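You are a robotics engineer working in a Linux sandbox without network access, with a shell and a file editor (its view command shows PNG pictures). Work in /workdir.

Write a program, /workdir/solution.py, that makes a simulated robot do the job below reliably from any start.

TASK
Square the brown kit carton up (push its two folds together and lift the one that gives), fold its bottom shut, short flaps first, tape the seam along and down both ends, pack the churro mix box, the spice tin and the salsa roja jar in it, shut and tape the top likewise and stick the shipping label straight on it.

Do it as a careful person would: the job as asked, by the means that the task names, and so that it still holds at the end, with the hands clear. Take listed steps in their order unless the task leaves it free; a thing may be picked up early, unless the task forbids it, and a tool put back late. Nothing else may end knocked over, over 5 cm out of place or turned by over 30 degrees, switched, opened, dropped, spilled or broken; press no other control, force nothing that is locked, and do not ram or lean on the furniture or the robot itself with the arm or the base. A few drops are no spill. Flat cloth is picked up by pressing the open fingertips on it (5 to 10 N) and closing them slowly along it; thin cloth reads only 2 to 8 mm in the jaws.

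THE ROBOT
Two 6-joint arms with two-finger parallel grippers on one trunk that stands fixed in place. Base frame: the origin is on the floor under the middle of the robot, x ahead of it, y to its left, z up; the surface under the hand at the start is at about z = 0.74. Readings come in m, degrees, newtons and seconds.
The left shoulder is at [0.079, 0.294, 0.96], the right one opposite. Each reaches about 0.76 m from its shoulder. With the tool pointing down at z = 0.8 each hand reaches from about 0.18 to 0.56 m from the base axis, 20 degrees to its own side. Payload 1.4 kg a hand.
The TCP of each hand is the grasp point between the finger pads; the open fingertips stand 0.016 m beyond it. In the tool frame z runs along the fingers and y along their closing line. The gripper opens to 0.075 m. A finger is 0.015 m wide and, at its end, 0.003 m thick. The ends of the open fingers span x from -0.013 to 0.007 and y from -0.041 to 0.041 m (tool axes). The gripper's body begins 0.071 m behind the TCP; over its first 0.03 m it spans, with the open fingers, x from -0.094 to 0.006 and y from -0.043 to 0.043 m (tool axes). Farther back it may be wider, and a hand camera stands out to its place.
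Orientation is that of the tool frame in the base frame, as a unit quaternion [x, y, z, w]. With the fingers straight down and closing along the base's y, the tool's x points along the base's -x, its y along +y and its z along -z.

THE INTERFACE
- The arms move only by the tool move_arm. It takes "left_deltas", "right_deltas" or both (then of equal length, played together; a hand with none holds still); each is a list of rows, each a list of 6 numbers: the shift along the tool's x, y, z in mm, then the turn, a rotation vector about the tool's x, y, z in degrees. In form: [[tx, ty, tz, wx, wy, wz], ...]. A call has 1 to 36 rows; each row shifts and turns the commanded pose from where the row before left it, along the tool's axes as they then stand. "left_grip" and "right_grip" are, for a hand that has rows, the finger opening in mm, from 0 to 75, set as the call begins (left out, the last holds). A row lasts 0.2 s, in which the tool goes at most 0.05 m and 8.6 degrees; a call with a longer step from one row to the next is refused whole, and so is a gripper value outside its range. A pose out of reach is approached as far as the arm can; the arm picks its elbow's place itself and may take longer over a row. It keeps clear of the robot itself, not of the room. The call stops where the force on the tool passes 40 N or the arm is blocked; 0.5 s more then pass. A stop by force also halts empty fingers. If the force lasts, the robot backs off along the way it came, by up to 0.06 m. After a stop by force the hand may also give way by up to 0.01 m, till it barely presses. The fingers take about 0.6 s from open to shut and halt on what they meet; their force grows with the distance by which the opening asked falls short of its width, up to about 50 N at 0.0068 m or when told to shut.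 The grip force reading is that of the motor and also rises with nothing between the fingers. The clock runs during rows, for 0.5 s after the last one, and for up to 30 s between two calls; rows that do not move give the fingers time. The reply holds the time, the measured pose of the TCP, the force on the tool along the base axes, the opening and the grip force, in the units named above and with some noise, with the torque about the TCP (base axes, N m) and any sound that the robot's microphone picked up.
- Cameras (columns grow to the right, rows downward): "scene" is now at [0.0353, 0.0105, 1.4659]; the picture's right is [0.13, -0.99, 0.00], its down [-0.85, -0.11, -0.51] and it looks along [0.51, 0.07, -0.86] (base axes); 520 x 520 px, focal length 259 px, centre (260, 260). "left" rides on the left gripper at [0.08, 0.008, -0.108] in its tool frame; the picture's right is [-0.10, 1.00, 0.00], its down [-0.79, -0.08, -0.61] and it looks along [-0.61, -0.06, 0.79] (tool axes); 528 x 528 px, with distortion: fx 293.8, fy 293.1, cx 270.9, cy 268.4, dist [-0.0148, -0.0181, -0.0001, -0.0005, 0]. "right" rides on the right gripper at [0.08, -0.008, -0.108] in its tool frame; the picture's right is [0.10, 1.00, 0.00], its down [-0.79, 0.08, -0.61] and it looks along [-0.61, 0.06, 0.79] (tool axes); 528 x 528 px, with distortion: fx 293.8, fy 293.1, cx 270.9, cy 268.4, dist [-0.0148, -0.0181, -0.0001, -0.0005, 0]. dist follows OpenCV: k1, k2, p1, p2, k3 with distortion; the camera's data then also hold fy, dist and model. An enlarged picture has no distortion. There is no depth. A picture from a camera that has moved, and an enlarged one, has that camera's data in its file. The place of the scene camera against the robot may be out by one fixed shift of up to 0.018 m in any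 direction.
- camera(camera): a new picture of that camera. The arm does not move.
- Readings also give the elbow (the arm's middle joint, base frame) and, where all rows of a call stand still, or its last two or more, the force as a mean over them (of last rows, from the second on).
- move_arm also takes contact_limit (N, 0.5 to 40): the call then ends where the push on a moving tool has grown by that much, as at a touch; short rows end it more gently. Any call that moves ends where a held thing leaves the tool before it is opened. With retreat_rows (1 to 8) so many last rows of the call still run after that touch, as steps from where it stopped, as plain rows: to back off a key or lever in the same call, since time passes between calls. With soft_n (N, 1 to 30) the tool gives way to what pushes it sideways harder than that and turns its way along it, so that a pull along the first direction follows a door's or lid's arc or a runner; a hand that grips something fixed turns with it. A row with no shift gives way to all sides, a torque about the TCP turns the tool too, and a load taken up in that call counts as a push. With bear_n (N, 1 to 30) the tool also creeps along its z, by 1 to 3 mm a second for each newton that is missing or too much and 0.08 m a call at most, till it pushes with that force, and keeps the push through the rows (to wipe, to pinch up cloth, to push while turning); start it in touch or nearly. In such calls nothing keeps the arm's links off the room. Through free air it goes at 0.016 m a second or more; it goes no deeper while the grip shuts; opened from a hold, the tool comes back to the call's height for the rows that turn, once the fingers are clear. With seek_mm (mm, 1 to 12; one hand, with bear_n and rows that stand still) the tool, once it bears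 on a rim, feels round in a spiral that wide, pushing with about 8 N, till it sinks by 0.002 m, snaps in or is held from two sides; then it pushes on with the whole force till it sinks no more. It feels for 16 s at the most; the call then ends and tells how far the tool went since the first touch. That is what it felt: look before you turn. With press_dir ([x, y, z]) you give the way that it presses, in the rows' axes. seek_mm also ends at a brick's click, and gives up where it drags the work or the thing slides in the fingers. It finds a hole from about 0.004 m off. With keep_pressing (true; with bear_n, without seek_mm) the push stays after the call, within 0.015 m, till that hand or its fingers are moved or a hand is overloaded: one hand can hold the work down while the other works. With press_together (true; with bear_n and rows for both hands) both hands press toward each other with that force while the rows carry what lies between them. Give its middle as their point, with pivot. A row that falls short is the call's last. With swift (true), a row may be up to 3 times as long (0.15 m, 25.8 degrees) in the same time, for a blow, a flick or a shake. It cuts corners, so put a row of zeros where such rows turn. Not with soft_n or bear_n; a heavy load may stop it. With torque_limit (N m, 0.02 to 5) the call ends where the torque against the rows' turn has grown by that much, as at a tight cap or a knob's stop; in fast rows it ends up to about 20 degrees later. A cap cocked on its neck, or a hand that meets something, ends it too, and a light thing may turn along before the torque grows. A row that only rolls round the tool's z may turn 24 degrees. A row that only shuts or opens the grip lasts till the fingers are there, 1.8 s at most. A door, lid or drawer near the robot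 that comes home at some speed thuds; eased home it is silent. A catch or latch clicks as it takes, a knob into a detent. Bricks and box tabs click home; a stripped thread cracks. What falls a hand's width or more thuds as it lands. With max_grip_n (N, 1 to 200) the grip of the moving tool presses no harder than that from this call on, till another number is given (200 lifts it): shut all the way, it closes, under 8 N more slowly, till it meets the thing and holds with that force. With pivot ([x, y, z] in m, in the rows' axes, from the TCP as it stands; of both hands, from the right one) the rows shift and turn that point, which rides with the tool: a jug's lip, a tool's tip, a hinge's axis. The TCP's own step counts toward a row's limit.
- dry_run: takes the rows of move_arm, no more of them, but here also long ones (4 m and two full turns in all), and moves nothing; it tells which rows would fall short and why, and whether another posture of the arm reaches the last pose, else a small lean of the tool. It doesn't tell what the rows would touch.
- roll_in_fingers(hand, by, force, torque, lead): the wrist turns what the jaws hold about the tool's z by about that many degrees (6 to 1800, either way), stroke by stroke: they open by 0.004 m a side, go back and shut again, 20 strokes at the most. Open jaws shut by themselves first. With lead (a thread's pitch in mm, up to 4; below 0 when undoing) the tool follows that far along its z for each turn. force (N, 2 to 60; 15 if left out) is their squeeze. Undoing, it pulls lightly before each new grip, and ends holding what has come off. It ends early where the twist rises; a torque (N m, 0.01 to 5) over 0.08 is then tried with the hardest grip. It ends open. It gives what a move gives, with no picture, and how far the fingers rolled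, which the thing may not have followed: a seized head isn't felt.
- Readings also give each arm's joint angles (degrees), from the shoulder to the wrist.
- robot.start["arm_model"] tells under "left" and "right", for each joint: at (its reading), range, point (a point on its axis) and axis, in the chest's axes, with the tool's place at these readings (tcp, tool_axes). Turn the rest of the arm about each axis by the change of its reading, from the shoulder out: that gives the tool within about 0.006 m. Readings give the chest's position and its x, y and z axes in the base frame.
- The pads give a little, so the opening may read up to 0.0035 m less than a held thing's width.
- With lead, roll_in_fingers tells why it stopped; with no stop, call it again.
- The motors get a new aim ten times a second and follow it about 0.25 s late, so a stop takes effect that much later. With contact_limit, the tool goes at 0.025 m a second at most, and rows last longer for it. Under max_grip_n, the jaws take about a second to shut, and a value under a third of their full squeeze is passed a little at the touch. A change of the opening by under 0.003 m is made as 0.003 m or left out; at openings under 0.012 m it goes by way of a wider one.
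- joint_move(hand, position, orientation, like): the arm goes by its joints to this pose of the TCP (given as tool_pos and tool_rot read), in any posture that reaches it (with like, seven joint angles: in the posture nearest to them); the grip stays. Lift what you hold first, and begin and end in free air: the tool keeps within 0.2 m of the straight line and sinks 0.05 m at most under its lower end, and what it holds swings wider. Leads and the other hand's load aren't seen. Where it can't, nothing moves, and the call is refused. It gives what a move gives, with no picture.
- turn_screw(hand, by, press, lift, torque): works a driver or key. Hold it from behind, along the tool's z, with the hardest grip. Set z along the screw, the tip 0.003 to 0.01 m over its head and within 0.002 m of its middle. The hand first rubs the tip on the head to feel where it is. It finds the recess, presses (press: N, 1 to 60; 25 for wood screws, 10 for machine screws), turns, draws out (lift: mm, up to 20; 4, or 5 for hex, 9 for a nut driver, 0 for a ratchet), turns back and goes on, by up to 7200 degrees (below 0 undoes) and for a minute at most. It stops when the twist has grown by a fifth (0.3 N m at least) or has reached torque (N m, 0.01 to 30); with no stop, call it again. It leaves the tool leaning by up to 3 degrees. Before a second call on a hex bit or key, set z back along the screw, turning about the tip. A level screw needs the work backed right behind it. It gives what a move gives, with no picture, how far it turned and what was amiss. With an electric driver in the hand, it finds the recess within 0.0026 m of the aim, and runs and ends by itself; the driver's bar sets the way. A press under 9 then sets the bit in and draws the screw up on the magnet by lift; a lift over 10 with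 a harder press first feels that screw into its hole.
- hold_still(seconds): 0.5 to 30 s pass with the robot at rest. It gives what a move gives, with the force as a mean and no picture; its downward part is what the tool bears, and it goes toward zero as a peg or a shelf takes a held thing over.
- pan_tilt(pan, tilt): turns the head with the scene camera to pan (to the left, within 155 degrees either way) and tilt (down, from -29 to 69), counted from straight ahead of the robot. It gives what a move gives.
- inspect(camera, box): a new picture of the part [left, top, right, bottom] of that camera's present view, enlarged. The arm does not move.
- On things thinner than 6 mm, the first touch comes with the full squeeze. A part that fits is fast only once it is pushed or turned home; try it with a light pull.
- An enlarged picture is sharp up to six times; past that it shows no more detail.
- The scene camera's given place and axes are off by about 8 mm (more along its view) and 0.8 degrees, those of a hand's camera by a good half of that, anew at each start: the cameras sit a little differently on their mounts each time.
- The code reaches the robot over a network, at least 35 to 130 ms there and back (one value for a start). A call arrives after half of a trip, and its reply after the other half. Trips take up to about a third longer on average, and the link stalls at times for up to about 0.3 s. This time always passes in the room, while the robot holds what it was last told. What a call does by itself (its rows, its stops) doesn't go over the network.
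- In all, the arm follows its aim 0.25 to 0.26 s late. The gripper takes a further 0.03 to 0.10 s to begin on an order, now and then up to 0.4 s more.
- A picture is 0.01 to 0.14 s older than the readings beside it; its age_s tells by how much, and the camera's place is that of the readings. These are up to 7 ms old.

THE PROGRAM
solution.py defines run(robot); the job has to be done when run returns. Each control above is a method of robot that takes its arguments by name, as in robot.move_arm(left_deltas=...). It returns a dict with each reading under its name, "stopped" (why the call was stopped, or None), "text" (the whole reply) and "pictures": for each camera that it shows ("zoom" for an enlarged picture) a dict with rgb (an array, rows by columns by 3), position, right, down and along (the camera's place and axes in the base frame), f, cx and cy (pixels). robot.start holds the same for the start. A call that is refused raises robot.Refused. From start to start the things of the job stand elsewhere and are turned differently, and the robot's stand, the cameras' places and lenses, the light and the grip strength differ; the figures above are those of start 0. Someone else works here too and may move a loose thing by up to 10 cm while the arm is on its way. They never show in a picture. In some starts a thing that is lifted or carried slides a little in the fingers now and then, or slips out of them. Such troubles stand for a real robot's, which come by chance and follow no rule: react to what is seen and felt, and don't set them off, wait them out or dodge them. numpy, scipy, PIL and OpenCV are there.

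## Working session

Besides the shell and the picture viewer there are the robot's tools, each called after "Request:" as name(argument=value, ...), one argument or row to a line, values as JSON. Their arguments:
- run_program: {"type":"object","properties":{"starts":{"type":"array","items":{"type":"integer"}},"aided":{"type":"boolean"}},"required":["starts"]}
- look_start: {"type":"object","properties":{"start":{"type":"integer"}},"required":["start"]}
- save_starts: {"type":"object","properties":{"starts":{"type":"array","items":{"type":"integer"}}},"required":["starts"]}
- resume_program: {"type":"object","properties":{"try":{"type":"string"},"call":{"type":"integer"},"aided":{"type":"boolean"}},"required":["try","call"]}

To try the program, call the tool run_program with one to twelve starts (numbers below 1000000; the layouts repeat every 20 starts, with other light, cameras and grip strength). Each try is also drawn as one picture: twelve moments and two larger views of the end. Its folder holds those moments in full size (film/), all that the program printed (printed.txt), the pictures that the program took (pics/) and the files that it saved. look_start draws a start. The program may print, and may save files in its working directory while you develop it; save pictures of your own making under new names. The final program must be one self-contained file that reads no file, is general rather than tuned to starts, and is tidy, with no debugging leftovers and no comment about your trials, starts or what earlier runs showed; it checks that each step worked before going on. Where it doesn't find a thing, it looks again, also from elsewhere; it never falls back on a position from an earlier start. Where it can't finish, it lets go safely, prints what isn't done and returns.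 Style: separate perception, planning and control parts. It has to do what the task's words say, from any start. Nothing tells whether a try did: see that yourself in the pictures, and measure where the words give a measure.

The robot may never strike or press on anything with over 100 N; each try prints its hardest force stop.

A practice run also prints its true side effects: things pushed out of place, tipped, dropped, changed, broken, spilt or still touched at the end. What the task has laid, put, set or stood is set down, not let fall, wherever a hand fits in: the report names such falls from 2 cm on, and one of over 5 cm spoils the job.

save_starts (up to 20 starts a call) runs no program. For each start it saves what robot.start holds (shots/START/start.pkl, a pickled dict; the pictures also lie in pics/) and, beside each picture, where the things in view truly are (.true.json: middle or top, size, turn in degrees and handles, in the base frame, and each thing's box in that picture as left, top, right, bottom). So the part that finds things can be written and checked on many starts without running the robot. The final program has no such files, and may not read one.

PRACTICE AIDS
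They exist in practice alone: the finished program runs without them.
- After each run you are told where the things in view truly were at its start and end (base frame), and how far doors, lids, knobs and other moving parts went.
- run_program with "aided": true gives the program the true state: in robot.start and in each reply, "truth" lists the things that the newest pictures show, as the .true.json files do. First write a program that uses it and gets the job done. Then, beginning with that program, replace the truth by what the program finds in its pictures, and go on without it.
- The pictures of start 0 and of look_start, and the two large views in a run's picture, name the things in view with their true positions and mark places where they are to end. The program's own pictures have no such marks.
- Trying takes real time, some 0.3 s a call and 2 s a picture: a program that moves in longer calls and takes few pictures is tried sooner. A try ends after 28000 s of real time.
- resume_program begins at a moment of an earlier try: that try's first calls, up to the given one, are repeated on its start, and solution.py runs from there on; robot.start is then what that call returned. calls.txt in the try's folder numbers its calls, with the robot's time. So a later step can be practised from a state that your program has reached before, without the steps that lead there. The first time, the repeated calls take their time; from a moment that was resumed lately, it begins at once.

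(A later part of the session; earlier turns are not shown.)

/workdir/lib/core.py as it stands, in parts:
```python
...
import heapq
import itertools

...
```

```bash
cd /workdir && sed -i 's/^import itertools$/import itertools\nimport re/' src/00_geometry.py && ./mk.sh && python -m pyflakes lib/core.py 2>&1 | head; wc -c src/*.py; cat src/60_rig.py
```

```text
python3.13: No module named pyflakes
  2726 src/00_geometry.py
  6907 src/10_arm.py
  6527 src/20_things.py
 15151 src/30_vision.py
  7156 src/35_find.py
  5722 src/40_calibration.py
  7461 src/50_room.py
  7543 src/52_handling.py
 27009 src/54_carton.py
  6956 src/56_packing.py
  5163 src/58_places.py
 16108 src/60_rig.py
 13051 src/70_bench.py
  4853 src/75_roller.py
 33567 src/80_job.py
   495 src/90_run.py
166395 total


# ======================================================================================
# Control: the robot, moved in true (calibrated) poses
# ======================================================================================

ROW_TIME, ROW_SHIFT, ROW_TURN, ROWS_A_CALL = .2, .048, 8.2, 36


class Stopped(Failure):
    """The robot ended a move early."""


class Load:
    """What a hand carries: its name, its pose in the tool frame, its weight and where that acts."""

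    def __init__(self, name, T, weight=0., middle=(0, 0, 0)):
        self.name, self.T, self.weight, self.middle = name, T, weight, apply(T, middle)


class Rig:
    def __init__(self, robot, room):
        self.robot, self.room, self.calibration = robot, room, Calibration()
        self.reply, self.read_poses, self.readings, self.widths = {}, {}, {}, {}
        self.read(robot.start)
        self.commanded = dict(self.read_poses)
        self.aims = {hand: Aim(self.tool(hand)) for hand in HANDS}
        self.shares = dict.fromkeys(HANDS, 1.)  # of the aims' forces
        self.openings = dict(self.widths)
        self.loads = {hand: None for hand in HANDS}
        self.routes = {hand: [] for hand in HANDS}
        self.scene = robot.start["pictures"]["scene"]

    def read(self, reply):
        self.reply = reply
        for hand in HANDS:
            self.read_poses[hand] = pose(reply[hand + "_tool_pos"], Rotation.from_quat(reply[hand + "_tool_rot"]).as_matrix())
            self.readings[hand] = np.delete(reply[hand + "_joint angles"], 2)
            exact = inverse(hand, self.read_poses[hand])[0]
            if np.abs(exact - self.readings[hand]).max() < .5:
                self.readings[hand] = exact
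            self.widths[hand] = reply[hand + "_gripper_width"]

    def angles(self, hand):
        return self.readings[hand] + self.calibration.offsets[hand]

    def tool(self, hand):
        return forward(hand, self.angles(hand))

    def balls(self, hand, width=None):
        load = self.loads[hand]
        carried = thing_balls(load.name, load.T) if load else NO_BALLS
        return np.vstack([hand_balls(self.widths[hand] if width is None else width), carried])

    def body(self, hand):
        return arm_balls(hand, self.angles(hand), self.balls(hand))

    def recalibrate(self, calibration):
        self.calibration = calibration
        self.aims = {hand: Aim(self.tool(hand)) for hand in HANDS}

    def command_for(self, hand, q, aim=None, share=1.):
        """The pose to command so that the arm comes to rest at the true angles q, with a share of the aim's force."""
        ahead = q - self.calibration.offsets[hand]
        if self.loads[hand]:
            ahead = ahead + give(hand, q, self.loads[hand].middle, self.loads[hand].weight * Z)
        if aim is not None and aim.force.any():
            ahead = ahead + share * straining(hand, q, aim.at, aim.force)[0]
        return forward(hand, np.clip(ahead, LIMITS[:, 0] + .5, LIMITS[:, 1] - .5))

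    def rows(self, hand, poses):
        steps = [inv(a) @ b for a, b in zip([self.commanded[hand], *poses], poses)]
        return [np.r_[1000 * step[:3, 3], rotation_vector(step[:3, :3])].tolist() for step in steps]

    def send(self, commands, openings=None, tries=2, **options):
        """Plays equally long lists of commanded poses, one per row; it goes on where an arm has only stuck for a moment."""
        for first in range(0, max(len(poses) for poses in commands.values()), ROWS_A_CALL):
            call = dict(options)
            for hand, poses in commands.items():
                poses = poses[first:first + ROWS_A_CALL]
                call[hand + "_deltas"], self.commanded[hand] = self.rows(hand, poses), poses[-1]
                if first == 0 and hand in (openings or {}):
                    self.openings[hand] = openings[hand]
                    call[hand + "_grip"] = 1000 * float(openings[hand])
            self.read(self.robot.move_arm(**call))
            stop = self.reply["stopped"]
            if stop:
                held, self.commanded = self.commanded, dict(self.read_poses)
                blocked = re.search(r"row (\d+) \((\w+) hand.*blocked", stop)
                if blocked and tries and blocked[2] in commands:
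                    hand, rest = blocked[2], {hand: poses[first + int(blocked[1]) - 1:] for hand, poses in commands.items()}
                    if gap(self.commanded[hand], rest[hand][0])[0] < .06:
                        rest.setdefault(OTHER[hand], [held[OTHER[hand]]] * len(rest[hand]))
                        return self.send(self.paced(rest), None, tries - 1, **options)
                self.aims = {hand: Aim(self.tool(hand)) for hand in HANDS}
                raise Stopped(stop)

    def crowded(self, commands, openings):
        """Whether the robot would cut the rows short because a commanded arm meets the other one or the trunk."""
        bodies = [arm_balls(hand, inverse(hand, np.array(commands.get(hand, [self.commanded[hand]])))[0],
                            hand_balls(max(self.widths[hand], openings.get(hand, 0)))) for hand in HANDS]
        if apart(*bodies).min() > .03 and all(clearance(*body, PLATFORM).min() > .008 for body in bodies):
            return False
        rows = {hand + "_deltas": self.rows(hand, poses[::-1 - len(poses) // 12][::-1]) for hand, poses in commands.items()}
        return "would meet" in self.robot.dry_run(**rows)["text"]

    def along(self, paths, share, speed, turning):
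        """The commands, row by row, that take the hands through their aims with a share of the forces."""
        commands = {hand: [] for hand in paths}
        last, aims = dict(self.commanded), dict(self.aims)

        def command(hand, aim):
            return self.command_for(hand, reaching(hand, aim.T), aim, share)

        for k in range(max(len(path) for path in paths.values())):
            goals = {hand: path[min(k, len(path) - 1)] for hand, path in paths.items()}
            ends = {hand: command(hand, aim) for hand, aim in goals.items()}
            spans = np.array([gap(last[hand], ends[hand]) for hand in paths]).max(0)
            count = max(1, int(np.ceil((spans / [speed, turning]).max() / ROW_TIME - .1)))
            for hand in paths:
                drift = inv(command(hand, aims[hand])) @ last[hand]
                for t in np.arange(1, count + 1) / count:
                    commands[hand].append(command(hand, aims[hand].toward(goals[hand], t)) @ between(drift, np.eye(4), t))
            last.update(ends)
            aims.update(goals)
        return commands

    def stroke(self, paths, speed=.12, turning=35, openings=None, wait=0., heedless=False, **options):
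        """Takes the hands through their lists of aims or poses, in step and in straight lines; with less force where they crowd."""
        paths = {hand: [a if isinstance(a, Aim) else Aim(a) for a in path] for hand, path in paths.items()}
        pressing = {hand: [aim] for hand, aim in self.aims.items() if aim.force.any()}
        for share in (1, .88, .76, .64, .5):
            commands = self.along(paths if share == 1 else {**pressing, **paths}, share, speed, turning)
            if heedless or not self.crowded(commands, openings or {}):
                break
        else:
            raise Failure("the robot is in its own way")
        self.aims.update({hand: path[-1] for hand, path in paths.items()})
        self.shares.update(dict.fromkeys(commands, share))
        rest = round(wait / ROW_TIME)
        self.send(self.paced({hand: poses + poses[-1:] * rest for hand, poses in commands.items()}), openings, **options)

    def relax(self):
        """Ends all pressing, and reckons anew from where the hands then are."""
        self.stroke({hand: [self.tool(hand)] for hand in HANDS}, heedless=True)
        for hand in HANDS:
            if gap(self.tool(hand), self.aims[hand].T)[0] > .012:
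                self.commanded[hand], self.aims[hand] = self.command_for(hand, self.angles(hand)), Aim(self.tool(hand))

    def paced(self, commands, factor=1):
        """Splits the rows that are too long."""
        result = {hand: [] for hand in commands}
        last = dict(self.commanded)
        for poses in zip(*commands.values()):
            spans = np.array([gap(last[hand], T) for hand, T in zip(commands, poses)]).max(0)
            count = int((spans / [ROW_SHIFT, ROW_TURN]).max() / factor) + 1
            for hand, T in zip(commands, poses):
                result[hand] += [between(last[hand], T, (k + 1) / count) for k in range(count)]
                last[hand] = T
        return result

    def grip(self, openings, wait=.4, **options):
        self.send({hand: [self.commanded[hand]] * max(1, round(wait / ROW_TIME)) for hand in openings}, openings, **options)

    def pause(self, seconds):
        while seconds > .4:
            self.read(self.robot.hold_still(seconds=min(seconds, 30.)))
            seconds -= 30

    def travel(self, goals, openings=None):
        """Brings the hands to their poses through free air, together where they can."""
        changes = {hand: width for hand, width in (openings or {}).items() if abs(width - self.openings[hand]) > .001}
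        if changes:
            self.grip(changes, .2, max_grip_n=200)
        solids = self.room.without()
        balls = {hand: self.balls(hand, changes.get(hand)) for hand in HANDS}
        targets = {hand: reaching(hand, T) for hand, T in goals.items()}
        for order in itertools.permutations(goals):
            at, routes = {hand: self.angles(hand) for hand in HANDS}, {}
            try:
                for hand in order:
                    other = arm_balls(OTHER[hand], at[OTHER[hand]], balls[OTHER[hand]])
                    routes[hand] = find_route(hand, at[hand], targets[hand], balls[hand], solids, other, self.routes[hand])
                    at[hand] = targets[hand]
                break
            except Failure:
                if order[-1] == next(iter(goals)):
                    raise
        self.routes.update(routes)
        pace = 1 if any(self.loads[hand] for hand in goals) else 2
        rows = {hand: self.timed(hand, route, pace) for hand, route in routes.items()}
        if len(rows) == 2:
            first, second = order
            for delay in range(len(rows[first]) + 1):
                timing = {first: rows[first], second: rows[second][:1] * delay + rows[second]}
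                count = max(len(q) for q in timing.values())
                timing = {hand: np.array(q + q[-1:] * (count - len(q))) for hand, q in timing.items()}
                if apart(*(arm_balls(hand, timing[hand], balls[hand]) for hand in HANDS)).min() > .03:
                    break
            rows = timing
        commands = {hand: [self.command_for(hand, q) for q in angles[1:]] for hand, angles in rows.items()}
        self.aims.update({hand: Aim(T) for hand, T in goals.items()})
        self.send(self.paced(commands, pace), **({"swift": True} if pace > 1 else {}))
        for hand, T in goals.items():
            if (np.array(gap(self.tool(hand), T)) > np.array([.007, 2.5]) * (2 if self.loads[hand] else 1)).any():
                self.restate(hand)
            if (np.array(gap(self.tool(hand), T)) > [.025, 10]).any():
                raise Failure(f"the {hand} hand does not arrive")

    def restate(self, hand):
        """Gives the commanded pose outright; rows only add to it, and the robot loses it at every stop."""
        T = self.commanded[hand]
        with contextlib.suppress(self.robot.Refused):
            self.read(self.robot.joint_move(hand=hand, position=T[:3, 3].tolist(), like=list(self.reply[hand + "_joint angles"]),
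                                            orientation=Rotation.from_matrix(T[:3, :3]).as_quat().tolist()))

    @staticmethod
    def timed(hand, route, pace):
        """The joint angles at each row of a route, slower around its corners."""
        rows = [route[0]]
        for a, b in zip(route, route[1:]):
            tools = forward(hand, np.linspace(a, b, 9))
            span = max((np.array(gap(p, q)) / [ROW_SHIFT, ROW_TURN]).max() for p, q in zip(tools, tools[1:])) * 8.3
            steps = np.ones(int(span / pace) + 1 + (pace > 1))
            steps[[0, -1]] = 1 / pace
            rows += [a + (b - a) * t for t in np.cumsum(steps) / steps.sum()]
        return rows

    def settle(self, *hands, within=.002):
        """Moves hands that stand in free air by what they still lack to their aims."""
        commands = {}
        for hand in hands:
            lack = self.aims[hand].T @ inv(self.tool(hand))
            distance, angle = gap(self.aims[hand].T, self.tool(hand))
            if distance > within or angle > 1.5:
                commands[hand] = [lack @ self.commanded[hand]]
        if commands:
            self.send(self.paced(commands))

    def holds(self, hand):
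        """Whether the jaws are still as far apart as their load keeps them."""
        load = self.loads[hand]
        return load is not None and (load.name == LABEL or abs(self.widths[hand] - gripped_width(load.name, load.T[1, :3])) < .007)

    def idle(self, hand):
        return self.loads[hand] is None and not self.aims[hand].force.any()

    def lag(self, hand):
        """From where the aimed point of the tool is to where it should be."""
        aim = self.aims[hand]
        return apply(aim.T, aim.at) - apply(self.tool(hand), aim.at)

    def exerted(self, hand):
        """The force that the aimed point of the tool exerts, judged by the yielding of the joints."""
        aim, q = self.aims[hand], self.angles(hand)
        share = self.shares[hand] * straining(hand, q, aim.at, aim.force)[1]
        return share * aim.force + np.linalg.solve(compliance(hand, q, aim.at), self.lag(hand))

    def lift_off(self, hand, height=.04):
        """Ends a downward press where the hand has come to be, so that it drags nothing along."""
        here = shifted(self.aims[hand].T, -self.lag(hand) * [1, 1, 0])
        self.stroke({hand: [here, raised(hand, here, height)]}, speed=.15)

    def heard(self, sound):
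        return any(sound in line.partition("heard:")[2] for line in self.reply["text"].splitlines())

    def force_for(self, hand, shift):
        """The force that takes the aimed point of the tool most of this way against a steady resistance."""
        return np.linalg.solve(compliance(hand, self.angles(hand), self.aims[hand].at) + .001 * np.eye(3), shift)

    def face_table(self):
        """Turns the head, where the scene camera rides on it, to the middle of the table."""
        if "head pan, tilt" in self.robot.start:
            self.read(self.robot.pan_tilt(pan=-15, tilt=57))
            self.scene = self.robot.camera(camera="scene")["pictures"]["scene"]

    def view(self, camera, around=None, bare=()):
        """A new view; the scene camera's is enlarged to the given points. What a bare hand holds is not masked."""
        if around is None:
            picture = self.robot.camera(camera=camera)["pictures"][camera]
        else:
            whole = View("scene", self.scene, picture_pose(self.scene) @ self.calibration.errors["scene"])
            uv, size = whole.project(around), np.array(whole.rgb.shape[1::-1])
            low, high = np.clip(uv.min(0), 0, size - 60), np.clip(uv.max(0), 60, size)
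            picture = self.robot.inspect(camera="scene", box=[int(c) for c in (*low, *high)])["pictures"]["zoom"]
        view = View(camera, picture, picture_pose(picture))
        view.readings = dict(self.readings)
        view.mount = view.T if camera == "scene" else inv(self.read_poses[camera]) @ view.T
        view.T = self.calibration.camera_pose(view)
        for hand in HANDS:
            view.hide(*(arm_balls(hand, self.angles(hand), hand_balls(self.widths[hand])) if hand in bare else self.body(hand)))
        if camera == "scene" and np.linalg.norm(view.T[:2, 3]) > .2:
            view.hide(np.linspace([0, 0, .6], [0, 0, 1.45], 30), np.full(30, .035))
            view.hide(np.array([[.03, y, 1.47] for y in (-.05, 0, .05)]), np.full(3, .06))
        return view
```

```bash
cd /workdir && cat src/70_bench.py src/20_things.py
```

```text
# ======================================================================================
# Control: keeping track of the things on the table, and carrying them
# ======================================================================================

SURE, LIKELY = .4, .3  # the least fits at which a thing counts as seen
NEAR, FAR = (.02, .02, 8), (.12, .12, 30)


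def planned(plan, score, what):
    if score <= -9:
        raise Failure(f"no way to {what}")
    return plan


class Bench:
    def __init__(self, robot):
        self.room = Room()
        self.rig = Rig(robot, self.room)
        self.table = None
        self.carton = None
        self.poses, self.homes = {}, {}
        self.packed = {}  # poses in the carton
        self.fallen = {}  # the poses at which things have slipped out of the fingers

    def rest(self, *hands):
        goals = {hand: rest_pose(hand) for hand in hands if gap(self.rig.tool(hand), rest_pose(hand))[0] > .04}
        if goals:
            self.rig.travel(goals)

    def idle_hands(self):
        return [hand for hand in HANDS if self.rig.idle(hand)]

    def overview(self):
        return [self.rig.view("scene", CORNERS * [.3, .24, .04] + [.5, y, TABLE + .04]) for y in (.25, -.17, -.6)]

    def survey(self):
        """Finds all things and calibrates the arms and cameras on them."""
        rig, room = self.rig, self.room
        room.solids["unknown"] = UNKNOWN
        rig.face_table()
        rig.travel({hand: rest_pose(hand) for hand in HANDS}, dict.fromkeys(HANDS, OPEN))
        views = self.overview()
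        self.table, (carton, fit) = find_table(views), find_flat_carton(views)
        if fit < .15:
            raise Failure("the flat carton is not to be seen")
        carton = carton.place
        found = {name: find_thing(views, name, whereabouts(name, carton, self.table)) for name in SHAPES}
        looks = [look_poses(hand, apply(planar(*carton, TABLE), [.075 - .11 * SIDE[hand], 0, 0]), room.without(), 5)
                 for hand in HANDS]
        for poses in zip(*looks):
            rig.travel(dict(zip(HANDS, poses)))
            views += [rig.view(hand) for hand in HANDS]
        calibration, carton, places, share = calibrate(views, carton, {n: p for n, (p, q) in found.items() if q > SURE})
        if share < .6:
            raise Failure("the cameras do not agree on the things' places")
        rig.recalibrate(calibration)
        self.table = find_table(views[:3])
        room.solids[LEAFLET] = leaflet_solids(find_leaflet(views[:3], carton)[0])
        self.note_carton(Carton(carton, corner=FLAT))
        self.poses = {}
        for name, place in places.items():
            self.confirm(name, views, resting(name, *place))
        for name in sorted(set(SHAPES) - set(self.poses)):
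            self.find(name, whereabouts(name, carton, self.table), views)
        room.solids["feeder"] = [solid(self.poses[LABEL], FEEDER_SIZE, FEEDER_MIDDLE)]
        del room.solids["unknown"]

    def note(self, name, T):
        self.poses[name], self.room.solids[name] = T, thing_solids(name, T)

    def note_carton(self, carton):
        self.carton, self.room.solids["carton"] = carton, sheets(carton.faces())

    def look_from(self, hand, target):
        rig = self.rig
        rig.travel({hand: look_poses(hand, target, self.room.without(), 1, rig.body(OTHER[hand]))[0]}, {hand: OPEN})
        return rig.view(hand)

    def sight_carton(self, *guesses, hand=None):
        """The best fit of the carton in a new view, near the guesses or else far around them; the first is favoured."""
        middle = self.carton.T[:3, 3]
        views = [self.look_from(hand, middle) if hand else self.rig.view("scene", middle + CORNERS * [.2, .25, .1])]
        fits = [fit_carton(views, guess, NEAR) for guess in guesses]
        if max(fit for _, fit in fits) < .5:
            fits += [fit_carton(views, guess, FAR) for guess in guesses]
        carton, fit = fits[np.argmax([fit + .04 * (k % len(guesses) == 0) for k, (_, fit) in enumerate(fits)])]
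        skews = (-7, 7) if fit < .5 and carton.loose and carton.corner > 70 else ()
        return max([(carton, fit)] + [fit_carton(views, carton.but(corner=carton.corner + skew), NEAR) for skew in skews],
                   key=lambda found: found[1])

    def see_carton(self, *other_guesses):
        """Measures the carton; if need be with the idle hands out of the way, and then with their cameras."""
        found = self.sight_carton(self.carton, *other_guesses)
        for hand in [None] * bool(self.idle_hands()) + self.idle_hands()[::-1]:
            if found[1] < SURE:
                self.rest(*set(self.idle_hands()) - {hand})
                found = max(found, self.sight_carton(self.carton, *other_guesses, hand=hand), key=lambda found: found[1])
        if found[1] > LIKELY:
            self.note_carton(found[0])
        return found[1] > LIKELY

    def expect_carton(self):
        """Makes sure that the carton has stayed in its place while the hands came to it."""
        carton, fit = self.sight_carton(self.carton)
        if fit > SURE and carton.off(self.carton.place) > .016:
            self.note_carton(carton)
            raise Failure("the carton is not where it was")

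    def confirm(self, name, views, T):
        """Whether the views show the thing about at this pose; if so, its true pose is noted."""
        lie = lie_of(name, T)
        place, fit = fit_thing(views, name, place_of(T), (.012, .012, 8), lie)
        if fit > SURE:
            self.note(name, resting(name, *place) @ lie)
        return fit > SURE

    def find(self, name, where=None, views=()):
        """Looks for a thing with the scene camera, then with the idle hands from above."""
        where = where or on_table(self.table)
        others = [apply(T, ROLL * (other == GUN)) for other, T in self.poses.items()
                  if other != name and other in self.room.solids]

        def allowed(x, y):
            return np.all([where(x, y)] + [np.hypot(x - p[0], y - p[1]) > .035 for p in others], 0)

        if not views:
            self.rest(*self.idle_hands())
        views, lies = list(views) or self.overview(), [FLAT_LIE]
        hands = sorted(self.idle_hands(), reverse=name == GUN)
        lookouts = [(hand, (self.table[0] + depth, SIDE[hand] * y))
                    for hand in hands for depth, y in ((.15, .15), (.25, .05), (.15, .35 if hand == LEFT else .5))]
        if name in self.fallen:
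            lies += fallen_lies(name) + [pose((self.carton.lid[2, 3] + BOARD - TABLE) * Z)] * int(self.carton.long.min() > 80)
            lookouts = [(hand, self.fallen[name][:2, 3]) for hand in hands[:1]] + lookouts
        for hand, target in [(None, None)] + lookouts:
            if hand:
                self.rest(*set(self.idle_hands()) - {hand})
                views.append(self.look_from(hand, np.array([*target, TABLE])))
            place, fit, lie = max(((*find_thing(some, name, allowed, lie), lie) for some in (views, views[-1:]) for lie in lies),
                                  key=lambda found: found[1])
            if fit > SURE:
                return self.note(name, resting(name, *place) @ lie)
        raise Failure(f"the {name} is not to be seen")

    def take(self, hand, name, grasp):
        """Picks a thing up; false, after a new look for it, if it is not where it was or is missed."""
        rig, believed = self.rig, self.poses[name]
        rig.travel({hand: backed(believed @ grasp, APPROACH)}, {hand: OPEN})
        if not self.confirm(name, [rig.view(hand)], believed):
            self.find(name)
            self.note(name, min(self.poses[name] @ symmetries(name), key=lambda T: gap(T, believed)[1]))
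            if (np.array(gap(self.poses[name], believed)) > [.015, 16 if name == JAR else 10]).any():
                return False
            rig.travel({hand: backed(self.poses[name] @ grasp, APPROACH)}, {hand: OPEN})
        at = self.poses[name] @ grasp
        rig.stroke({hand: [backed(at, .045), at]}, wait=.2)
        if gap(rig.tool(hand), at)[0] < .012:
            rig.grip({hand: 0}, max_grip_n=SQUEEZES[name])
            if abs(rig.widths[hand] - gripped_width(name, grasp[:3, 1])) < .006:
                del self.room.solids[name]
                self.homes.setdefault(name, self.poses[name])
                rig.loads[hand] = Load(name, inv(rig.tool(hand)) @ self.poses[name], WEIGHTS[name], ROLL * (name == GUN))
                rig.stroke({hand: [shifted(at, (.05 if name == GUN else .02) * Z)]})
                return True
        rig.grip({hand: OPEN}, max_grip_n=200)
        rig.stroke({hand: [backed(at, APPROACH)]})
        self.find(name)
        return False

    def put(self, hand, goal):
        """Sets what the hand holds down at the goal and backs away."""
        rig, load = self.rig, self.rig.loads[hand]
        at = goal @ inv(load.T)
        rig.travel({hand: shifted(at, (.04 if load.name == GUN else .02) * Z)})
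        rig.stroke({hand: [shifted(at, -.002 * Z)]}, speed=.08)
        if not rig.holds(hand):
            raise Failure(f"the {load.name} has slipped out of the fingers")
        rig.loads[hand] = None
        rig.stroke({hand: [at]})
        rig.grip({hand: OPEN}, max_grip_n=200)
        self.note(load.name, resting(load.name, *place_of(rig.tool(hand) @ load.T)))
        rig.stroke({hand: [backed(at, APPROACH)]}, speed=.2)
        if not self.confirm(load.name, [rig.view(hand)], self.poses[load.name]):
            self.find(load.name)

    def carry(self, name, choose, hands=HANDS):
        """Carries a thing to the best of the goals; choose() gives these and their costs."""
        for _ in range(3):
            hand, grasp, goal = plan_transfer(name, self.poses[name], *choose(), self.room.without(name), hands)
            self.rest(*set(self.idle_hands()) - {hand})
            if self.take(hand, name, grasp):
                return self.put(hand, goal)
        raise Failure(f"the {name} could not be picked up")

    def lay_flat(self, name):
        """Rolls a fallen thing back, a quarter turn at a time: it is let go where it tips the rest of the way."""
        def choose():
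            quarters = quarters_rolled(self.poses[name])
            places = free_places(name, self.poses[name][:2, 3], self.table, self.room.without(name, "table"), Swept(cartons=[self.carton]))
            rolls = (-105, -112) if abs(quarters) == 2 else (28 * quarters, 38 * quarters)
            goals = [places @ pose(rise * Z) @ tipped(name, roll) for rise in (0, .013) for roll in rolls]
            return np.concatenate(goals), np.concatenate([effort(places, self.poses[name]) + .15 * k for k in range(4)])

        for _ in range(4):
            if (np.array(gap(lie_of(name, self.poses[name]), FLAT_LIE)) < [.005, 5]).all():
                return
            self.carry(name, choose)
        raise Failure(f"the {name} does not lie as it should")

    def retrieve(self, name):
        """Sees to a thing that has slipped out of the fingers."""
        if name not in self.room.solids:
            T = inv(self.carton.ground) @ self.fallen[name]
            if name in GOODS and self.carton.stance == ON_BOTTOM and (np.abs(T[:2, 3]) < [END - .02, FLANK - .02]).all():
                self.packed[name] = resting_in(name, T)
                return
            self.find(name)
        self.lay_flat(name)

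    def back_off(self):
        """Draws the hands back from whatever they touch, each the way that gains it most room."""
        rig, solids = self.rig, self.room.without()
        for hand in HANDS:
            if rig.loads[hand] and not rig.holds(hand):
                self.fallen[rig.loads[hand].name] = rig.tool(hand) @ rig.loads[hand].T
                rig.loads[hand] = None
            if not rig.loads[hand] and rig.openings[hand] < rig.widths[hand] - .0015:
                rig.grip({hand: min(rig.widths[hand] + .015, OPEN)}, max_grip_n=200)
        rig.relax()
        for hand in 4 * sorted(HANDS, key=lambda hand: bool(rig.loads[hand])):
            T = rig.tool(hand)
            ways = unit([Z, -T[:3, 2], Z - T[:3, 2], Z - T[:3, 2] + SIDE[hand] * Y - X, Z + SIDE[hand] * Y, Z + X])
            q, margin = inverse(hand, np.array([T] + [shifted(T, .04 * way) for way in ways]))
            body = arm_balls(hand, q, rig.balls(hand))
            rooms = np.minimum([clearance(*body, solids), apart(body, rig.body(OTHER[hand])) - .01], .04)
            gains = np.where(margin > 0, rooms.min(0) + rooms.sum(0), -1)
            if rooms[:, 0].min() < .025 and gains[1:].max() > -1:
                rig.stroke({hand: [shifted(T, .04 * ways[gains[1:].argmax()])]}, speed=.08, heedless=True)

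    def let_go(self):
        """Frees the hands, sets down what they hold and takes them to their rests."""
        self.back_off()
        self.rest(*self.idle_hands())
        for hand in HANDS:
            load = self.rig.loads[hand]
            if load and load.name != LABEL:
                self.put(hand, self.poses[load.name])
        self.rest(*HANDS)


# ======================================================================================
# The things of the job
# ======================================================================================

TABLE = .74

# Carton frame: origin in the middle, x along the seam, y toward the top flaps, z toward the back wall.
LENGTH, BREADTH, BOARD, FLAP = .22, .15, .0037, .075
LONG_HINGE, SHORT_HINGE = .0507, .047
END = LENGTH / 2 + BOARD
FLANK = BREADTH / 2 + BOARD
LID = LONG_HINGE + BOARD
WALLS = "front", "right", "back", "left"


def carton_panels(corner=90., folds=None):
    """Outer faces (n, 4, 3) of the four walls, then the flaps; folds maps (end, wall) to a flap's angle."""
    slant = BREADTH / 2 * np.array([cos(corner), 0, sin(corner)])
    posts = [-LENGTH / 2 * X - slant, LENGTH / 2 * X - slant, LENGTH / 2 * X + slant, -LENGTH / 2 * X + slant]
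    walls, flaps = [], []
    for k, wall in enumerate(WALLS):
        along = unit(posts[(k + 1) % 4] - posts[k])
        out = np.cross(Y, along)
        a, b = posts[k], posts[(k + 1) % 4]
        hinge = (SHORT_HINGE if k % 2 else LONG_HINGE) * Y
        walls.append(np.array([a - hinge, b - hinge, b + hinge, a + hinge]) + BOARD * out)
        a, b = a + .0035 * along, b - .0035 * along
        for end in (-1, 1):
            angle = (folds or {}).get((end, wall), 0)
            reach = FLAP * (end * Y * cos(angle) - out * sin(angle))
            face = BOARD * (out * cos(angle) + end * Y * sin(angle))
            flaps.append(np.array([a, b, b + reach, a + reach]) + end * hinge + face)
    return np.array(walls + flaps)


FLAT = 2.  # the corner angle of the carton as it is delivered
LYING, ON_FLAPS, ON_BOTTOM = "lying", "on its open flaps", "on its shut bottom"
SHORT, LONG = ("left", "right"), ("front", "back")


class Carton:
    """The carton on the table. Lying, its place is that of its front wall; standing, end 1 is whichever is up.

    short and long are the angles of the flaps at end 1, base is that of all flaps at the other end.
    """

    def __init__(self, place, stance=LYING, corner=90., short=0., long=0., base=0.):
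        self.place, self.stance, self.corner = np.array(place, float), stance, corner
        self.short, self.long = np.broadcast_to(short, 2), np.broadcast_to(long, 2)
        self.base = 90. if stance == ON_BOTTOM else base
        self.loose = self.base < 45 and self.long.min() < 45
        self.ground = planar(*place, TABLE)  # x along the seam, to the robot's right
        if stance == LYING:
            self.T = self.ground @ pose(BOARD * Z + BREADTH / 2 * np.array([cos(corner), 0, sin(corner)]))
        else:
            self.T = self.ground @ pose((LID if stance == ON_BOTTOM else LONG_HINGE + FLAP) * Z, rot(X, 90))
        self.lid = planar(*place, self.T[2, 3] + LONG_HINGE)

    def but(self, **changes):
        state = {name: getattr(self, name) for name in ("place", "stance", "corner", "short", "long", "base")}
        return Carton(**{**state, **changes})

    def faces(self):
        folds = {(1, wall): angle for wall, angle in zip(SHORT + LONG, (*self.short, *self.long))}
        folds.update({(-1, wall): self.base for wall in WALLS})
        return apply(self.T, carton_panels(self.corner, folds))

    def off(self, place):
        """How far it is from a place; a degree counts as two millimetres."""
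        return np.linalg.norm((self.place - place) * [1, 1, .002])


def block(size, middle=(0, 0, 0)):
    """The faces of a box."""
    faces = [(0, 1, 3, 2), (4, 5, 7, 6), (0, 1, 5, 4), (2, 3, 7, 6), (0, 2, 6, 4), (1, 3, 7, 5)]
    return (CORNERS * size / 2 + middle)[np.array(faces)]


def drum(radius, height, middle=(0, 0, 0), sides=16):
    """An upright cylinder made of rectangles."""
    rim = np.array([radius * heading(360 * k / sides) for k in range(sides)]) + middle
    a, b, up = rim, np.roll(rim, -1, 0), height / 2 * Z
    lid = np.stack([a, b, np.roll(a, sides // 2, 0), np.roll(b, sides // 2, 0)], 1)[:sides // 2] + up
    return np.concatenate([np.stack([a - up, b - up, b + up, a + up], 1), lid])


BOX, TIN, JAR, GUN, LABEL, LEAFLET = "churro mix box", "spice tin", "salsa roja jar", "tape gun", "label", "leaflet"
GOODS = {BOX: np.array([.105, .052, .038]), TIN: np.array([.08, .05, .032]), JAR: np.array([.054, .054, .041])}

# Gun frame: origin in the middle of the handle, x toward the roller, y toward the roll's side.
ROLLER, ROLLER_RADIUS = np.array([.235, -.035, 0]), .012
HANDLE, ROLL = np.array([.12, .022, .034]), np.array([.132, .026, 0])
HUB, HUB_RADIUS = ROLL + .025 * Z, .036  # the red disc in the roll

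# Label frame: y along the long side; the end at -y overhangs the feeder.
LABEL_SIZE = np.array([.076, .114, 0])
FEEDER_SIZE, FEEDER_MIDDLE = np.array([.12, .118, .075]), np.array([0, .026, -.0375])

LEAFLET_SIZE, LEAFLET_LEAN = (.42, .3), 15

# What each thing looks like (faces in its own frame), and the height of that frame when it rests.
SHAPES = {
    BOX: (block(GOODS[BOX] - .0015), TABLE + .019),
    TIN: (block(GOODS[TIN] - [.002, .002, .005]), TABLE + .016),
    JAR: (drum(.0265, .037, .001 * Z), TABLE + .0205),
    GUN: (np.concatenate([block(np.array([.128, .021, .03]), .007 * X), drum(HUB_RADIUS, 0, HUB)[16:]]), TABLE + .029),
    LABEL: (block(LABEL_SIZE)[4:5], TABLE + .075),
}


def resting(name, x, y, yaw):
    return planar(x, y, yaw, SHAPES[name][1])


def place_of(T):
    return np.array([T[0, 3], T[1, 3], azimuth(T[:3, 0])])


def gripped_width(name, closing=Y):
    return (HANDLE if name == GUN else GOODS[name])[np.abs(closing).argmax()] - .001


def symmetries(name):
    return np.array([planar(0, 0, yaw, 0) for yaw in range(0, 360, {JAR: 30, GUN: 360}.get(name, 180))])


# A lie is a thing's pose counted from its resting pose at the same place.
HULLS = {GUN: np.concatenate([block(HANDLE), drum(.055, .058, ROLL), block([.024, .024, .05], ROLLER)]).reshape(-1, 3),
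         **{name: CORNERS * size / 2 for name, size in GOODS.items()}}
FLAT_LIE = np.eye(4)


def tipped(name, roll, pitch=0.):
    """The lie of a thing on the table that is rolled about its x, and pitched."""
    R = rot(Y, -pitch) @ rot(X, roll)
    return pose((TABLE - SHAPES[name][1] - (HULLS[name] @ R[2]).min()) * Z, R)


def fallen_lies(name):
    return [tipped(name, *angles) for angles in ([(180, 0), (-90, 21), (90, 7)] if name == GUN else [(90, 0)])]


def lie_of(name, T):
    return inv(resting(name, *place_of(T))) @ T


def quarters_rolled(T):
    return round(np.degrees(np.arctan2(T[2, 1], T[2, 2])) / 90)
```

```bash
cd /workdir && (time N=6 ./dd 0 5 8 10) 2>&1 | tail -40
```

```text
== 0
[394 688s]  confirm label False [579 175 -97] None
== time 740 cpu 147 pics 78 beyond []
== 5
[429 703s]  confirm label False [702 5 -63] None
== time 755 cpu 120 pics 86 beyond []
== 8
[416 698s]  confirm label False [589 -50 -89] None
== time 748 cpu 138 pics 82 beyond []
== 10
[76 176s]  confirm tape  False [558 -544 -15] None
[80 178s]  confirm tape  found [197 -502 -54] None
[405 667s]  confirm label False [500 184 -124] None
== time 720 cpu 120 pics 82 beyond []

real	4m42.960s
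user	8m53.694s
sys	0m6.504s
```

```bash
cd /workdir && cat src/80_job.py | head -330
```

```text
# ======================================================================================
# Control: the steps of the job
# ======================================================================================

def in_step(steps):
    """From a list of aims for both hands to a list for each hand."""
    return {hand: [step[hand] for step in steps] for hand in HANDS}


def leaning_into(T, push, slack):
    """A fingertip that pushes sideways stays behind its reading by the slack of the wrist."""
    return shifted(T, slack * push * [1, 1, 0])


class Job(Bench):
    def __init__(self, robot):
        super().__init__(robot)
        self.places = None
        self.creased = False  # whether the upper short flaps stay level
        self.taped = 0  # how many parts of the tape's way are done
        self.labelled = False

    def fixtures(self):
        return self.room.without("carton", GUN, *GOODS)

    def weight(self):
        return CARTON_WEIGHT + sum(WEIGHTS[name] for name in self.packed)

    # ---- making room ----

    def parking(self, name, swept):
        """Places for one of the goods outside the swept part; best are those that will do until it is packed."""
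        start, packing = self.poses[name], Carton(self.places.packing, ON_BOTTOM)
        goals = free_places(name, start[:2, 3], self.table, self.room.without(name, "table"), swept)
        costs = effort(goals, start) - 4 * goals[:, 1, 3] + 2 * (self.places.late.room(name, goals) < .012)
        best = np.argsort(costs)[:400]
        goals, costs = goals[best], costs[best]
        if len(goals):
            solids = self.room.without(name, "carton") + sheets(packing.faces())
            picks = packing_picks(name, goals, *plan_packing_grasps(packing, name, []), solids).max((1, 2))
            costs = costs - np.clip(picks, -.5, 1.2)
        return goals, costs

    def hemmed_in(self, name):
        """Whether the open carton will keep the left hand from one of the goods."""
        solids = self.fixtures() + sheets(Carton(self.places.packing, ON_BOTTOM).faces())
        return handling(LEFT, self.poses[name][None], grasps(name)[0], solids).max() < .3

    def clear(self, swept):
        """Moves the goods out of the swept part of the table, in whichever order works, and the gun if need be."""
        failure = None
        for name in 2 * sorted(set(GOODS) - set(self.packed), key=lambda name: -self.poses[name][1, 3]):
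            if swept.room(name, self.poses[name]) < .004 or self.hemmed_in(name):
                try:
                    plan_transfer(name, self.poses[name], *self.parking(name, swept), self.room.without(name))
                except Failure as error:
                    failure = error
                    continue
                self.carry(name, lambda: self.parking(name, swept))
        if any(swept.room(name, self.poses[name]) < -.012 for name in set(GOODS) - set(self.packed)):
            raise failure or Failure("the goods are in the way")
        if swept.hits(GUN, self.poses[GUN]):
            self.move_gun(swept)

    def handiness(self, poses):
        """The merit of taking the gun with the grasp for taping, at each of these poses."""
        solids = self.room.without(GUN, "carton") + sheets(Carton(self.places.taping, ON_FLAPS).faces())
        return handling(RIGHT, poses, TAPING_GRASP[None], solids)[:, 0]

    def move_gun(self, swept):
        """Lays the gun clear of the swept part, and handy for taping if it can."""
        def choose():
            goals = free_places(GUN, self.poses[GUN][:2, 3], self.table, self.room.without(GUN, "table"), swept, .35)
            handy, room = self.handiness(goals), self.places.late.room(GUN, goals)
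            return goals, effort(goals, self.poses[GUN]) + 1.5 * (handy < .4) - np.clip(handy, -2, .8) / 2 - 15 * np.minimum(room, .02)

        self.carry(GUN, choose, [RIGHT])

    def stage_gun(self):
        for _ in range(2):
            if self.handiness(self.poses[GUN][None])[0] < .15:
                self.move_gun(Swept(cartons=[self.carton, Carton(self.places.taping, ON_FLAPS)]))

    def return_gun(self):
        """Lays the gun where it was taken from, by way of another place if no one grasp suits both."""
        def choose():
            shifts = np.array(list(itertools.product((-.012, 0, .012), (-.012, 0, .012), (-6, 0, 6))))
            goals = [resting(GUN, *(place_of(home) + shift)) for shift in shifts]
            stops = free_places(GUN, home[:2, 3], self.table, self.room.without(GUN, "table"), Swept(), .15)
            return np.array([*goals, *stops]), np.r_[np.abs(shifts) @ [15, 15, .03], 4 + 5 * effort(stops, home)]

        home = self.homes.get(GUN)
        for _ in range(4):
            if home is None or all(gap(self.poses[GUN] @ pose(point), home @ pose(point))[0] < .03 for point in (0 * X, ROLL)):
                return
            self.carry(GUN, choose, [RIGHT])
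        raise Failure("the tape gun is not back in its place")

    # ---- squaring ----

    def slide_flat(self, goal):
        """Draws the flat carton to the goal under the fingertips."""
        rig = self.rig
        strokes, width = planned(*plan_sliding(self.carton, goal, self.table, self.room.without("carton")), "reach the flat carton")
        self.rest(*set(HANDS) - set(strokes))
        rig.travel({hand: shifted(poses[0], .03 * Z) for hand, poses in strokes.items()}, dict.fromkeys(strokes, width))
        self.expect_carton()
        for hand, poses in strokes.items():
            force = 5 * (.4 * unit(poses[-1][:3, 3] - poses[0][:3, 3]) - Z)
            strokes[hand] = [poses[0], Aim(poses[0], -5 * Z), *(Aim(T, force) for T in poses[1:]), poses[-1], shifted(poses[-1], .03 * Z)]
        rig.stroke(strokes, speed=.08)
        self.note_carton(goal)
        self.rest(*strokes)
        self.see_carton()

    def square_up(self):
        """Makes room, brings the flat carton within reach of both hands and squares it."""
        if self.carton.corner > 76:
            return
        if self.places is None or self.carton.corner < 12 and self.carton.off(self.places.flat) > .03 < self.carton.off(self.places.squaring):
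            self.places = Places(self.carton.but(corner=FLAT), self.table, self.fixtures(), self.room.solids[GUN])
        places = self.places
        self.clear(places.early)
        for slides in range(4):
            (styles, score), = plan_squaring([self.carton.place], self.table, self.room.without("carton"))
            near = self.carton.off(places.squaring) < .025 + .01 * slides and abs(self.carton.place[2] - places.squaring[2]) < 4 + 2 * slides
            if score > places.squaring_score - .4 * (1 + slides) and near or self.carton.corner > 12 and score > 0:
                return self.square(styles)
            self.slide_flat(Carton(places.squaring, corner=FLAT))
        raise Failure("the flat carton does not come to its place")

    def break_open(self, styles):
        """Feels for the table beside both folds, pushes the carton against the left fingertip and lifts the right fold."""
        rig, carton = self.rig, self.carton
        floors = dict.fromkeys(HANDS, 0.)

        def on_floor(*steps):
            return in_step([{hand: Aim(shifted(aim.T, floors[hand] * Z), aim.force, aim.at) for hand, aim in step.items()} for step in steps])

        rig.travel({hand: aim.T for hand, aim in skidding(carton, styles, .014, .04).items()}, {LEFT: 0, RIGHT: SKID})
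        self.expect_carton()
        for _ in range(2):
            rig.stroke(on_floor(skidding(carton, styles, .014, 0, 0, 2.5)), speed=.08)
            floors = {hand: np.clip(floors[hand] - rig.lag(hand)[2], -.012, .012) for hand in HANDS}
        along = carton.ground[:3, 0]
        carton = carton.but(place=carton.place - (.014 + rig.lag(LEFT) @ along) * along)
        self.note_carton(carton)
        steps = [skidding(carton, styles, 0, 0, push, 2.5) for push in (0, 5, 8, 13)]
        for step, up, push in zip(steps[2:], (.04, .05), (8, 13)):
            step[RIGHT] = fold_aim(carton, RIGHT, styles[RIGHT], .257, up, (-push, 0))
        rig.stroke(on_floor(*steps), speed=.04)

    def square(self, styles):
        """Raises the right fold and bends the corners past square until they stay so."""
        rig = self.rig
        if self.carton.corner < 12:
            self.break_open(styles)
            carton = self.carton
        else:
            carton = self.carton
            rig.travel({hand: aim.T for hand, aim in raising(carton, styles, carton.corner, 0, .02).items()}, {LEFT: 0, RIGHT: SKID})
            rig.stroke(in_step([raising(carton, styles, carton.corner, 0)]), speed=.06)
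        rig.stroke(in_step([raising(carton, styles, max(corner, carton.corner), push) for corner, push in ((35, 13), (50, 9))]), speed=.06)
        if np.linalg.norm(np.subtract(*(apply(rig.tool(hand), FOLD_TIPS[hand]) for hand in HANDS))) > .35:
            raise Failure("the carton did not open")
        rig.stroke(in_step([raising(carton, styles, *step) for step in ((70, 5), (90, 3), (112, 3), (133, 3.5))]), speed=.08)
        rig.pause(5)
        steps = [raising(carton, styles, corner, 0, .018) for corner in (115, 95, 70)]
        self.note_carton(Carton(carton.place))
        rig.stroke(in_step(steps + [{hand: backed(aim.T, .04) for hand, aim in steps[-1].items()}]), speed=.15)
        self.see_carton(*self.other_states())
        if self.carton.corner <= 76:
            raise Failure("the carton does not stay square")

    # ---- turning ----

    def turn(self, goal, angle):
        """Takes the carton by its ends, rolls it about its length and sets it down at the goal."""
        rig, start = self.rig, self.carton
        poses, lengthwise, width = planned(*plan_turning(start, goal, angle, self.room.without("carton")), "turn the carton")
        squeeze = SQUEEZE + len(self.packed)

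        def aims(k, off=0., push=0., lift=0.):
            return {hand: Aim(shifted(poses[hand][k], -SIDE[hand] * off * lengthwise[k]), SIDE[hand] * push * lengthwise[k] + lift * Z)
                    for hand in HANDS}

        rig.travel({hand: aim.T for hand, aim in aims(0, .025).items()}, {LEFT: width, RIGHT: 0})
        self.expect_carton()
        rig.stroke(in_step([aims(0), aims(0, 0, squeeze)]), speed=.06)
        if abs((rig.lag(LEFT) - rig.lag(RIGHT)) @ lengthwise[0]) > .022:
            raise Failure("the hands did not meet the carton's ends")
        rig.stroke(in_step([aims(k, 0, squeeze, self.weight() / 2) for k in range(1, len(lengthwise) - 1)] + [aims(-1, 0, squeeze)]), speed=.1)
        self.note_carton(goal)
        rig.stroke(in_step([aims(-1), aims(-1, .03)]), speed=.08)
        if not self.see_carton(*[start.but(place=goal.place)] * bool(angle)) or self.carton.stance != goal.stance:
            raise Failure("the carton did not turn")

    def grip_flap(self, hand, T):
        self.rig.stroke({hand: [T]})
        self.rig.grip({hand: 0}, max_grip_n=200)
        if not .0012 < self.rig.widths[hand] < .008:
            raise Failure("the jaws missed a flap")

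    def lead(self, goal, plan, force):
        """Takes the carton by a flap and leads it to the goal, with a force for its weight or friction."""
        rig, start = self.rig, self.carton
        hand, (*poses, entry, exit) = planned(*plan, "take the carton by a flap")
        self.rest(OTHER[hand])
        rig.travel({hand: entry}, {hand: LEADING_GAP})
        self.expect_carton()
        self.grip_flap(hand, poses[0])
        rig.stroke({hand: [*(Aim(T, force) for T in poses[1:-1]), poses[-1]]}, speed=.1)
        self.note_carton(goal)
        rig.grip({hand: LEADING_GAP})
        rig.stroke({hand: [exit]}, speed=.2)
        if not self.see_carton(*[start.but(place=goal.place)] * (start.stance != goal.stance)) or self.carton.stance != goal.stance:
            raise Failure("the carton did not follow the hand")

    def shift(self, place, within=.02):
        """Slides the carton to a place, by a flap or else between both hands."""
        for tries in range(3):
            if self.carton.off(place) > within + .008 * tries:
                goal = self.carton.but(place=place)
                plan = plan_leading(self.carton, goal, self.room.without("carton"))
                if plan[1] > -9 or self.carton.loose and self.carton.short.min() < 80:
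                    self.lead(goal, plan, self.weight() / 2 * unit(goal.T[:3, 3] - self.carton.T[:3, 3]))
                else:
                    self.turn(goal, 0)

    def roll_up(self, handy):
        """Stands the lying carton on its far end, after sliding it to the handy place or near it if need be."""
        solids = self.room.without("carton")

        def score(place):
            goal = self.carton.but(place=place)
            leading = plan_leading(self.carton, goal, solids)[1] + .5 if goal.loose else 1
            return min(self.places.upright(goal, solids)[1], leading, 100 * clearance(surface_points(goal.faces()), .005, solids[1:]))

        if self.places.upright(self.carton, solids)[1] < -.3:
            self.shift(max(handy + np.array([(0, 0, 0), (.02, -.04, -5), (.04, -.08, -5), (.04, 0, 0)]), key=score), .012)
        goal = self.places.upright(self.carton, solids)[0]
        self.lead(goal, plan_standing(self.carton, goal, solids), self.weight() * Z)

    def stand_up(self):
        """Stands the squared carton bottom up."""
        if self.carton.stance == LYING:
            self.square_up()
            self.roll_up(self.places.squaring + DRIFT)

    def turn_over(self):
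        """Stands the carton on its taped bottom, in two quarter turns."""
        lying = Carton(self.places.turning, short=90, long=90)
        if self.carton.stance == ON_FLAPS:
            self.clear(self.places.turning_over_sweep(self.fixtures(), self.room.solids[GUN]))
            if plan_turning(self.carton, lying, -90, self.room.without("carton"))[1] < .1:
                self.shift(lying.place, .012)
            self.turn(lying, -90)
        if self.carton.stance == LYING:
            self.roll_up(lying.place)

    # ---- folding and taping ----

    def fold(self, hand, poses, pushes, backing):
        """Folds a long flap step by step as it gives. The other hand may back the carton, and then feels how far it sways."""
        rig, other, (along, across) = self.rig, OTHER[hand], self.carton.lid[:3, :2].T
        flap, inward, last = np.equal(LONG, LONG[hand == LEFT]), unit(pushes[0] * [1, 1, 0]), len(poses) - 1
        least = 6 if self.carton.long[flap][0] < 5 else 2.5
        rig.stroke({hand: poses[:1], **({other: [backing]} if backing else {})})
        origin, sway, farther, force, steps = rig.lag(other), np.zeros(3), 0., (least + .5) * pushes[1], [1]
        while len(steps) < 16:
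            k = steps[-1]
            paths = {hand: [Aim(shifted(leaning_into(poses[k], pushes[k], .007), sway + farther * inward), force)]}
            if backing:
                paths[other] = [Aim(backing.T, backing.force - np.clip(force @ across, -BACKING, BACKING) * across)]
            self.note_carton(self.carton.but(long=np.maximum(self.carton.long, flap * SPRUNG * PLOUGHING[k] / 90)))
            rig.stroke(paths, speed=.1)
            swayed = bool(backing) * (origin - rig.lag(other)) @ across * across
            lag, sway = rig.lag(hand) + swayed - sway, swayed
            arrived = k == last and lag @ (inward - Z) < .016
            if k > 2 and (lag[2] > .024 or lag @ inward < -.032 or np.linalg.norm(sway) > .018) or arrived and abs(lag[2]) > .0095:
                raise Failure("the fingers have slipped off a long flap")
            if arrived:
                return sway + farther * inward
            force = force + rig.force_for(hand, lag)
            pushing, aside = np.clip(force @ pushes[k], least, 14), force - force @ pushes[k] * pushes[k]
            if k == last:  # the tip has slid down the flap toward its crease
                k, farther, pushing, aside = last - 2, farther + .01, least, 0 * Z
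            elif lag @ pushes[k] < .009 and (abs(lag @ np.cross(pushes[k], along)) < .012 or steps[-3:] == [k] * 3):
                k += 1
            force = pushing * pushes[k] + aside / max(1, np.linalg.norm(aside) / STRAYING[hand][k])
            steps.append(k)
        self.creased = self.carton.long[0] > 25
        raise Failure("a long flap does not give")

    def crease(self, wall):
        """Bends a short flap in between the jaws; the hand bears down through the carton's middle."""
        rig, carton = self.rig, self.carton
        hand, (*poses, entry, exit) = planned(*plan_creasing(carton, wall, self.room.without("carton")), "crease a short flap")
        self.rest(OTHER[hand])
        rig.travel({hand: entry}, {hand: LEADING_GAP})
        self.expect_carton()
        self.grip_flap(hand, poses[0])
        bending = [*poses[1:-1], between(*poses[-3:-1], 1.25)]
        self.note_carton(carton.but(short=np.where(np.equal(SHORT, wall), CREASED, carton.short)))
        rig.stroke({hand: [Aim(T, -3.5 * Z, apply(inv(T), carton.lid[:3, 3])) for T in bending]}, speed=.1, wait=2)
        rig.stroke({hand: poses[-1:]})
        rig.grip({hand: LEADING_GAP})
        rig.stroke({hand: [exit]}, speed=.2)
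        if not self.see_carton() or abs(self.carton.corner - 90) > 14:
            raise Failure("the carton went askew under a short flap")

    def overbend_short_flaps(self):
        """Bends both short flaps far past level, since they spring back by two fifths."""
        rig = self.rig
        poses, pushes = planned(*plan_overbending(self.carton, self.room.without("carton")), "fold the short flaps")
        rig.travel({hand: poses[hand][0] for hand in HANDS}, dict.fromkeys(HANDS, 0))
        self.expect_carton()
        rig.stroke({hand: [poses[hand][1], Aim(poses[hand][2], 1.5 * pushes[hand][2])] for hand in HANDS}, speed=.1)
        self.note_carton(self.carton.but(short=60))
        forces = np.full(2, 4.5)
        for k in (3, 4, 5, 6, 6):
            rig.stroke({hand: [Aim(leaning_into(poses[hand][k], pushes[hand][k], .018), force * pushes[hand][k])]
                        for hand, force in zip(HANDS, forces)}, speed=.1)
            forces = np.clip(forces + [rig.force_for(hand, rig.lag(hand)) @ pushes[hand][k] for hand in HANDS], 3, 8)
            forces = np.clip(forces, forces.mean() - .6, forces.mean() + .6)
        bent = all(rig.lag(hand) @ pushes[hand][6] < (.022 if self.packed else .014) for hand in HANDS)
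        rig.pause(8)
        rig.stroke({hand: [*poses[hand][[5, 4, 3, 2, 1]], raised(hand, poses[hand][1], .04)] for hand in HANDS}, speed=.15)
```

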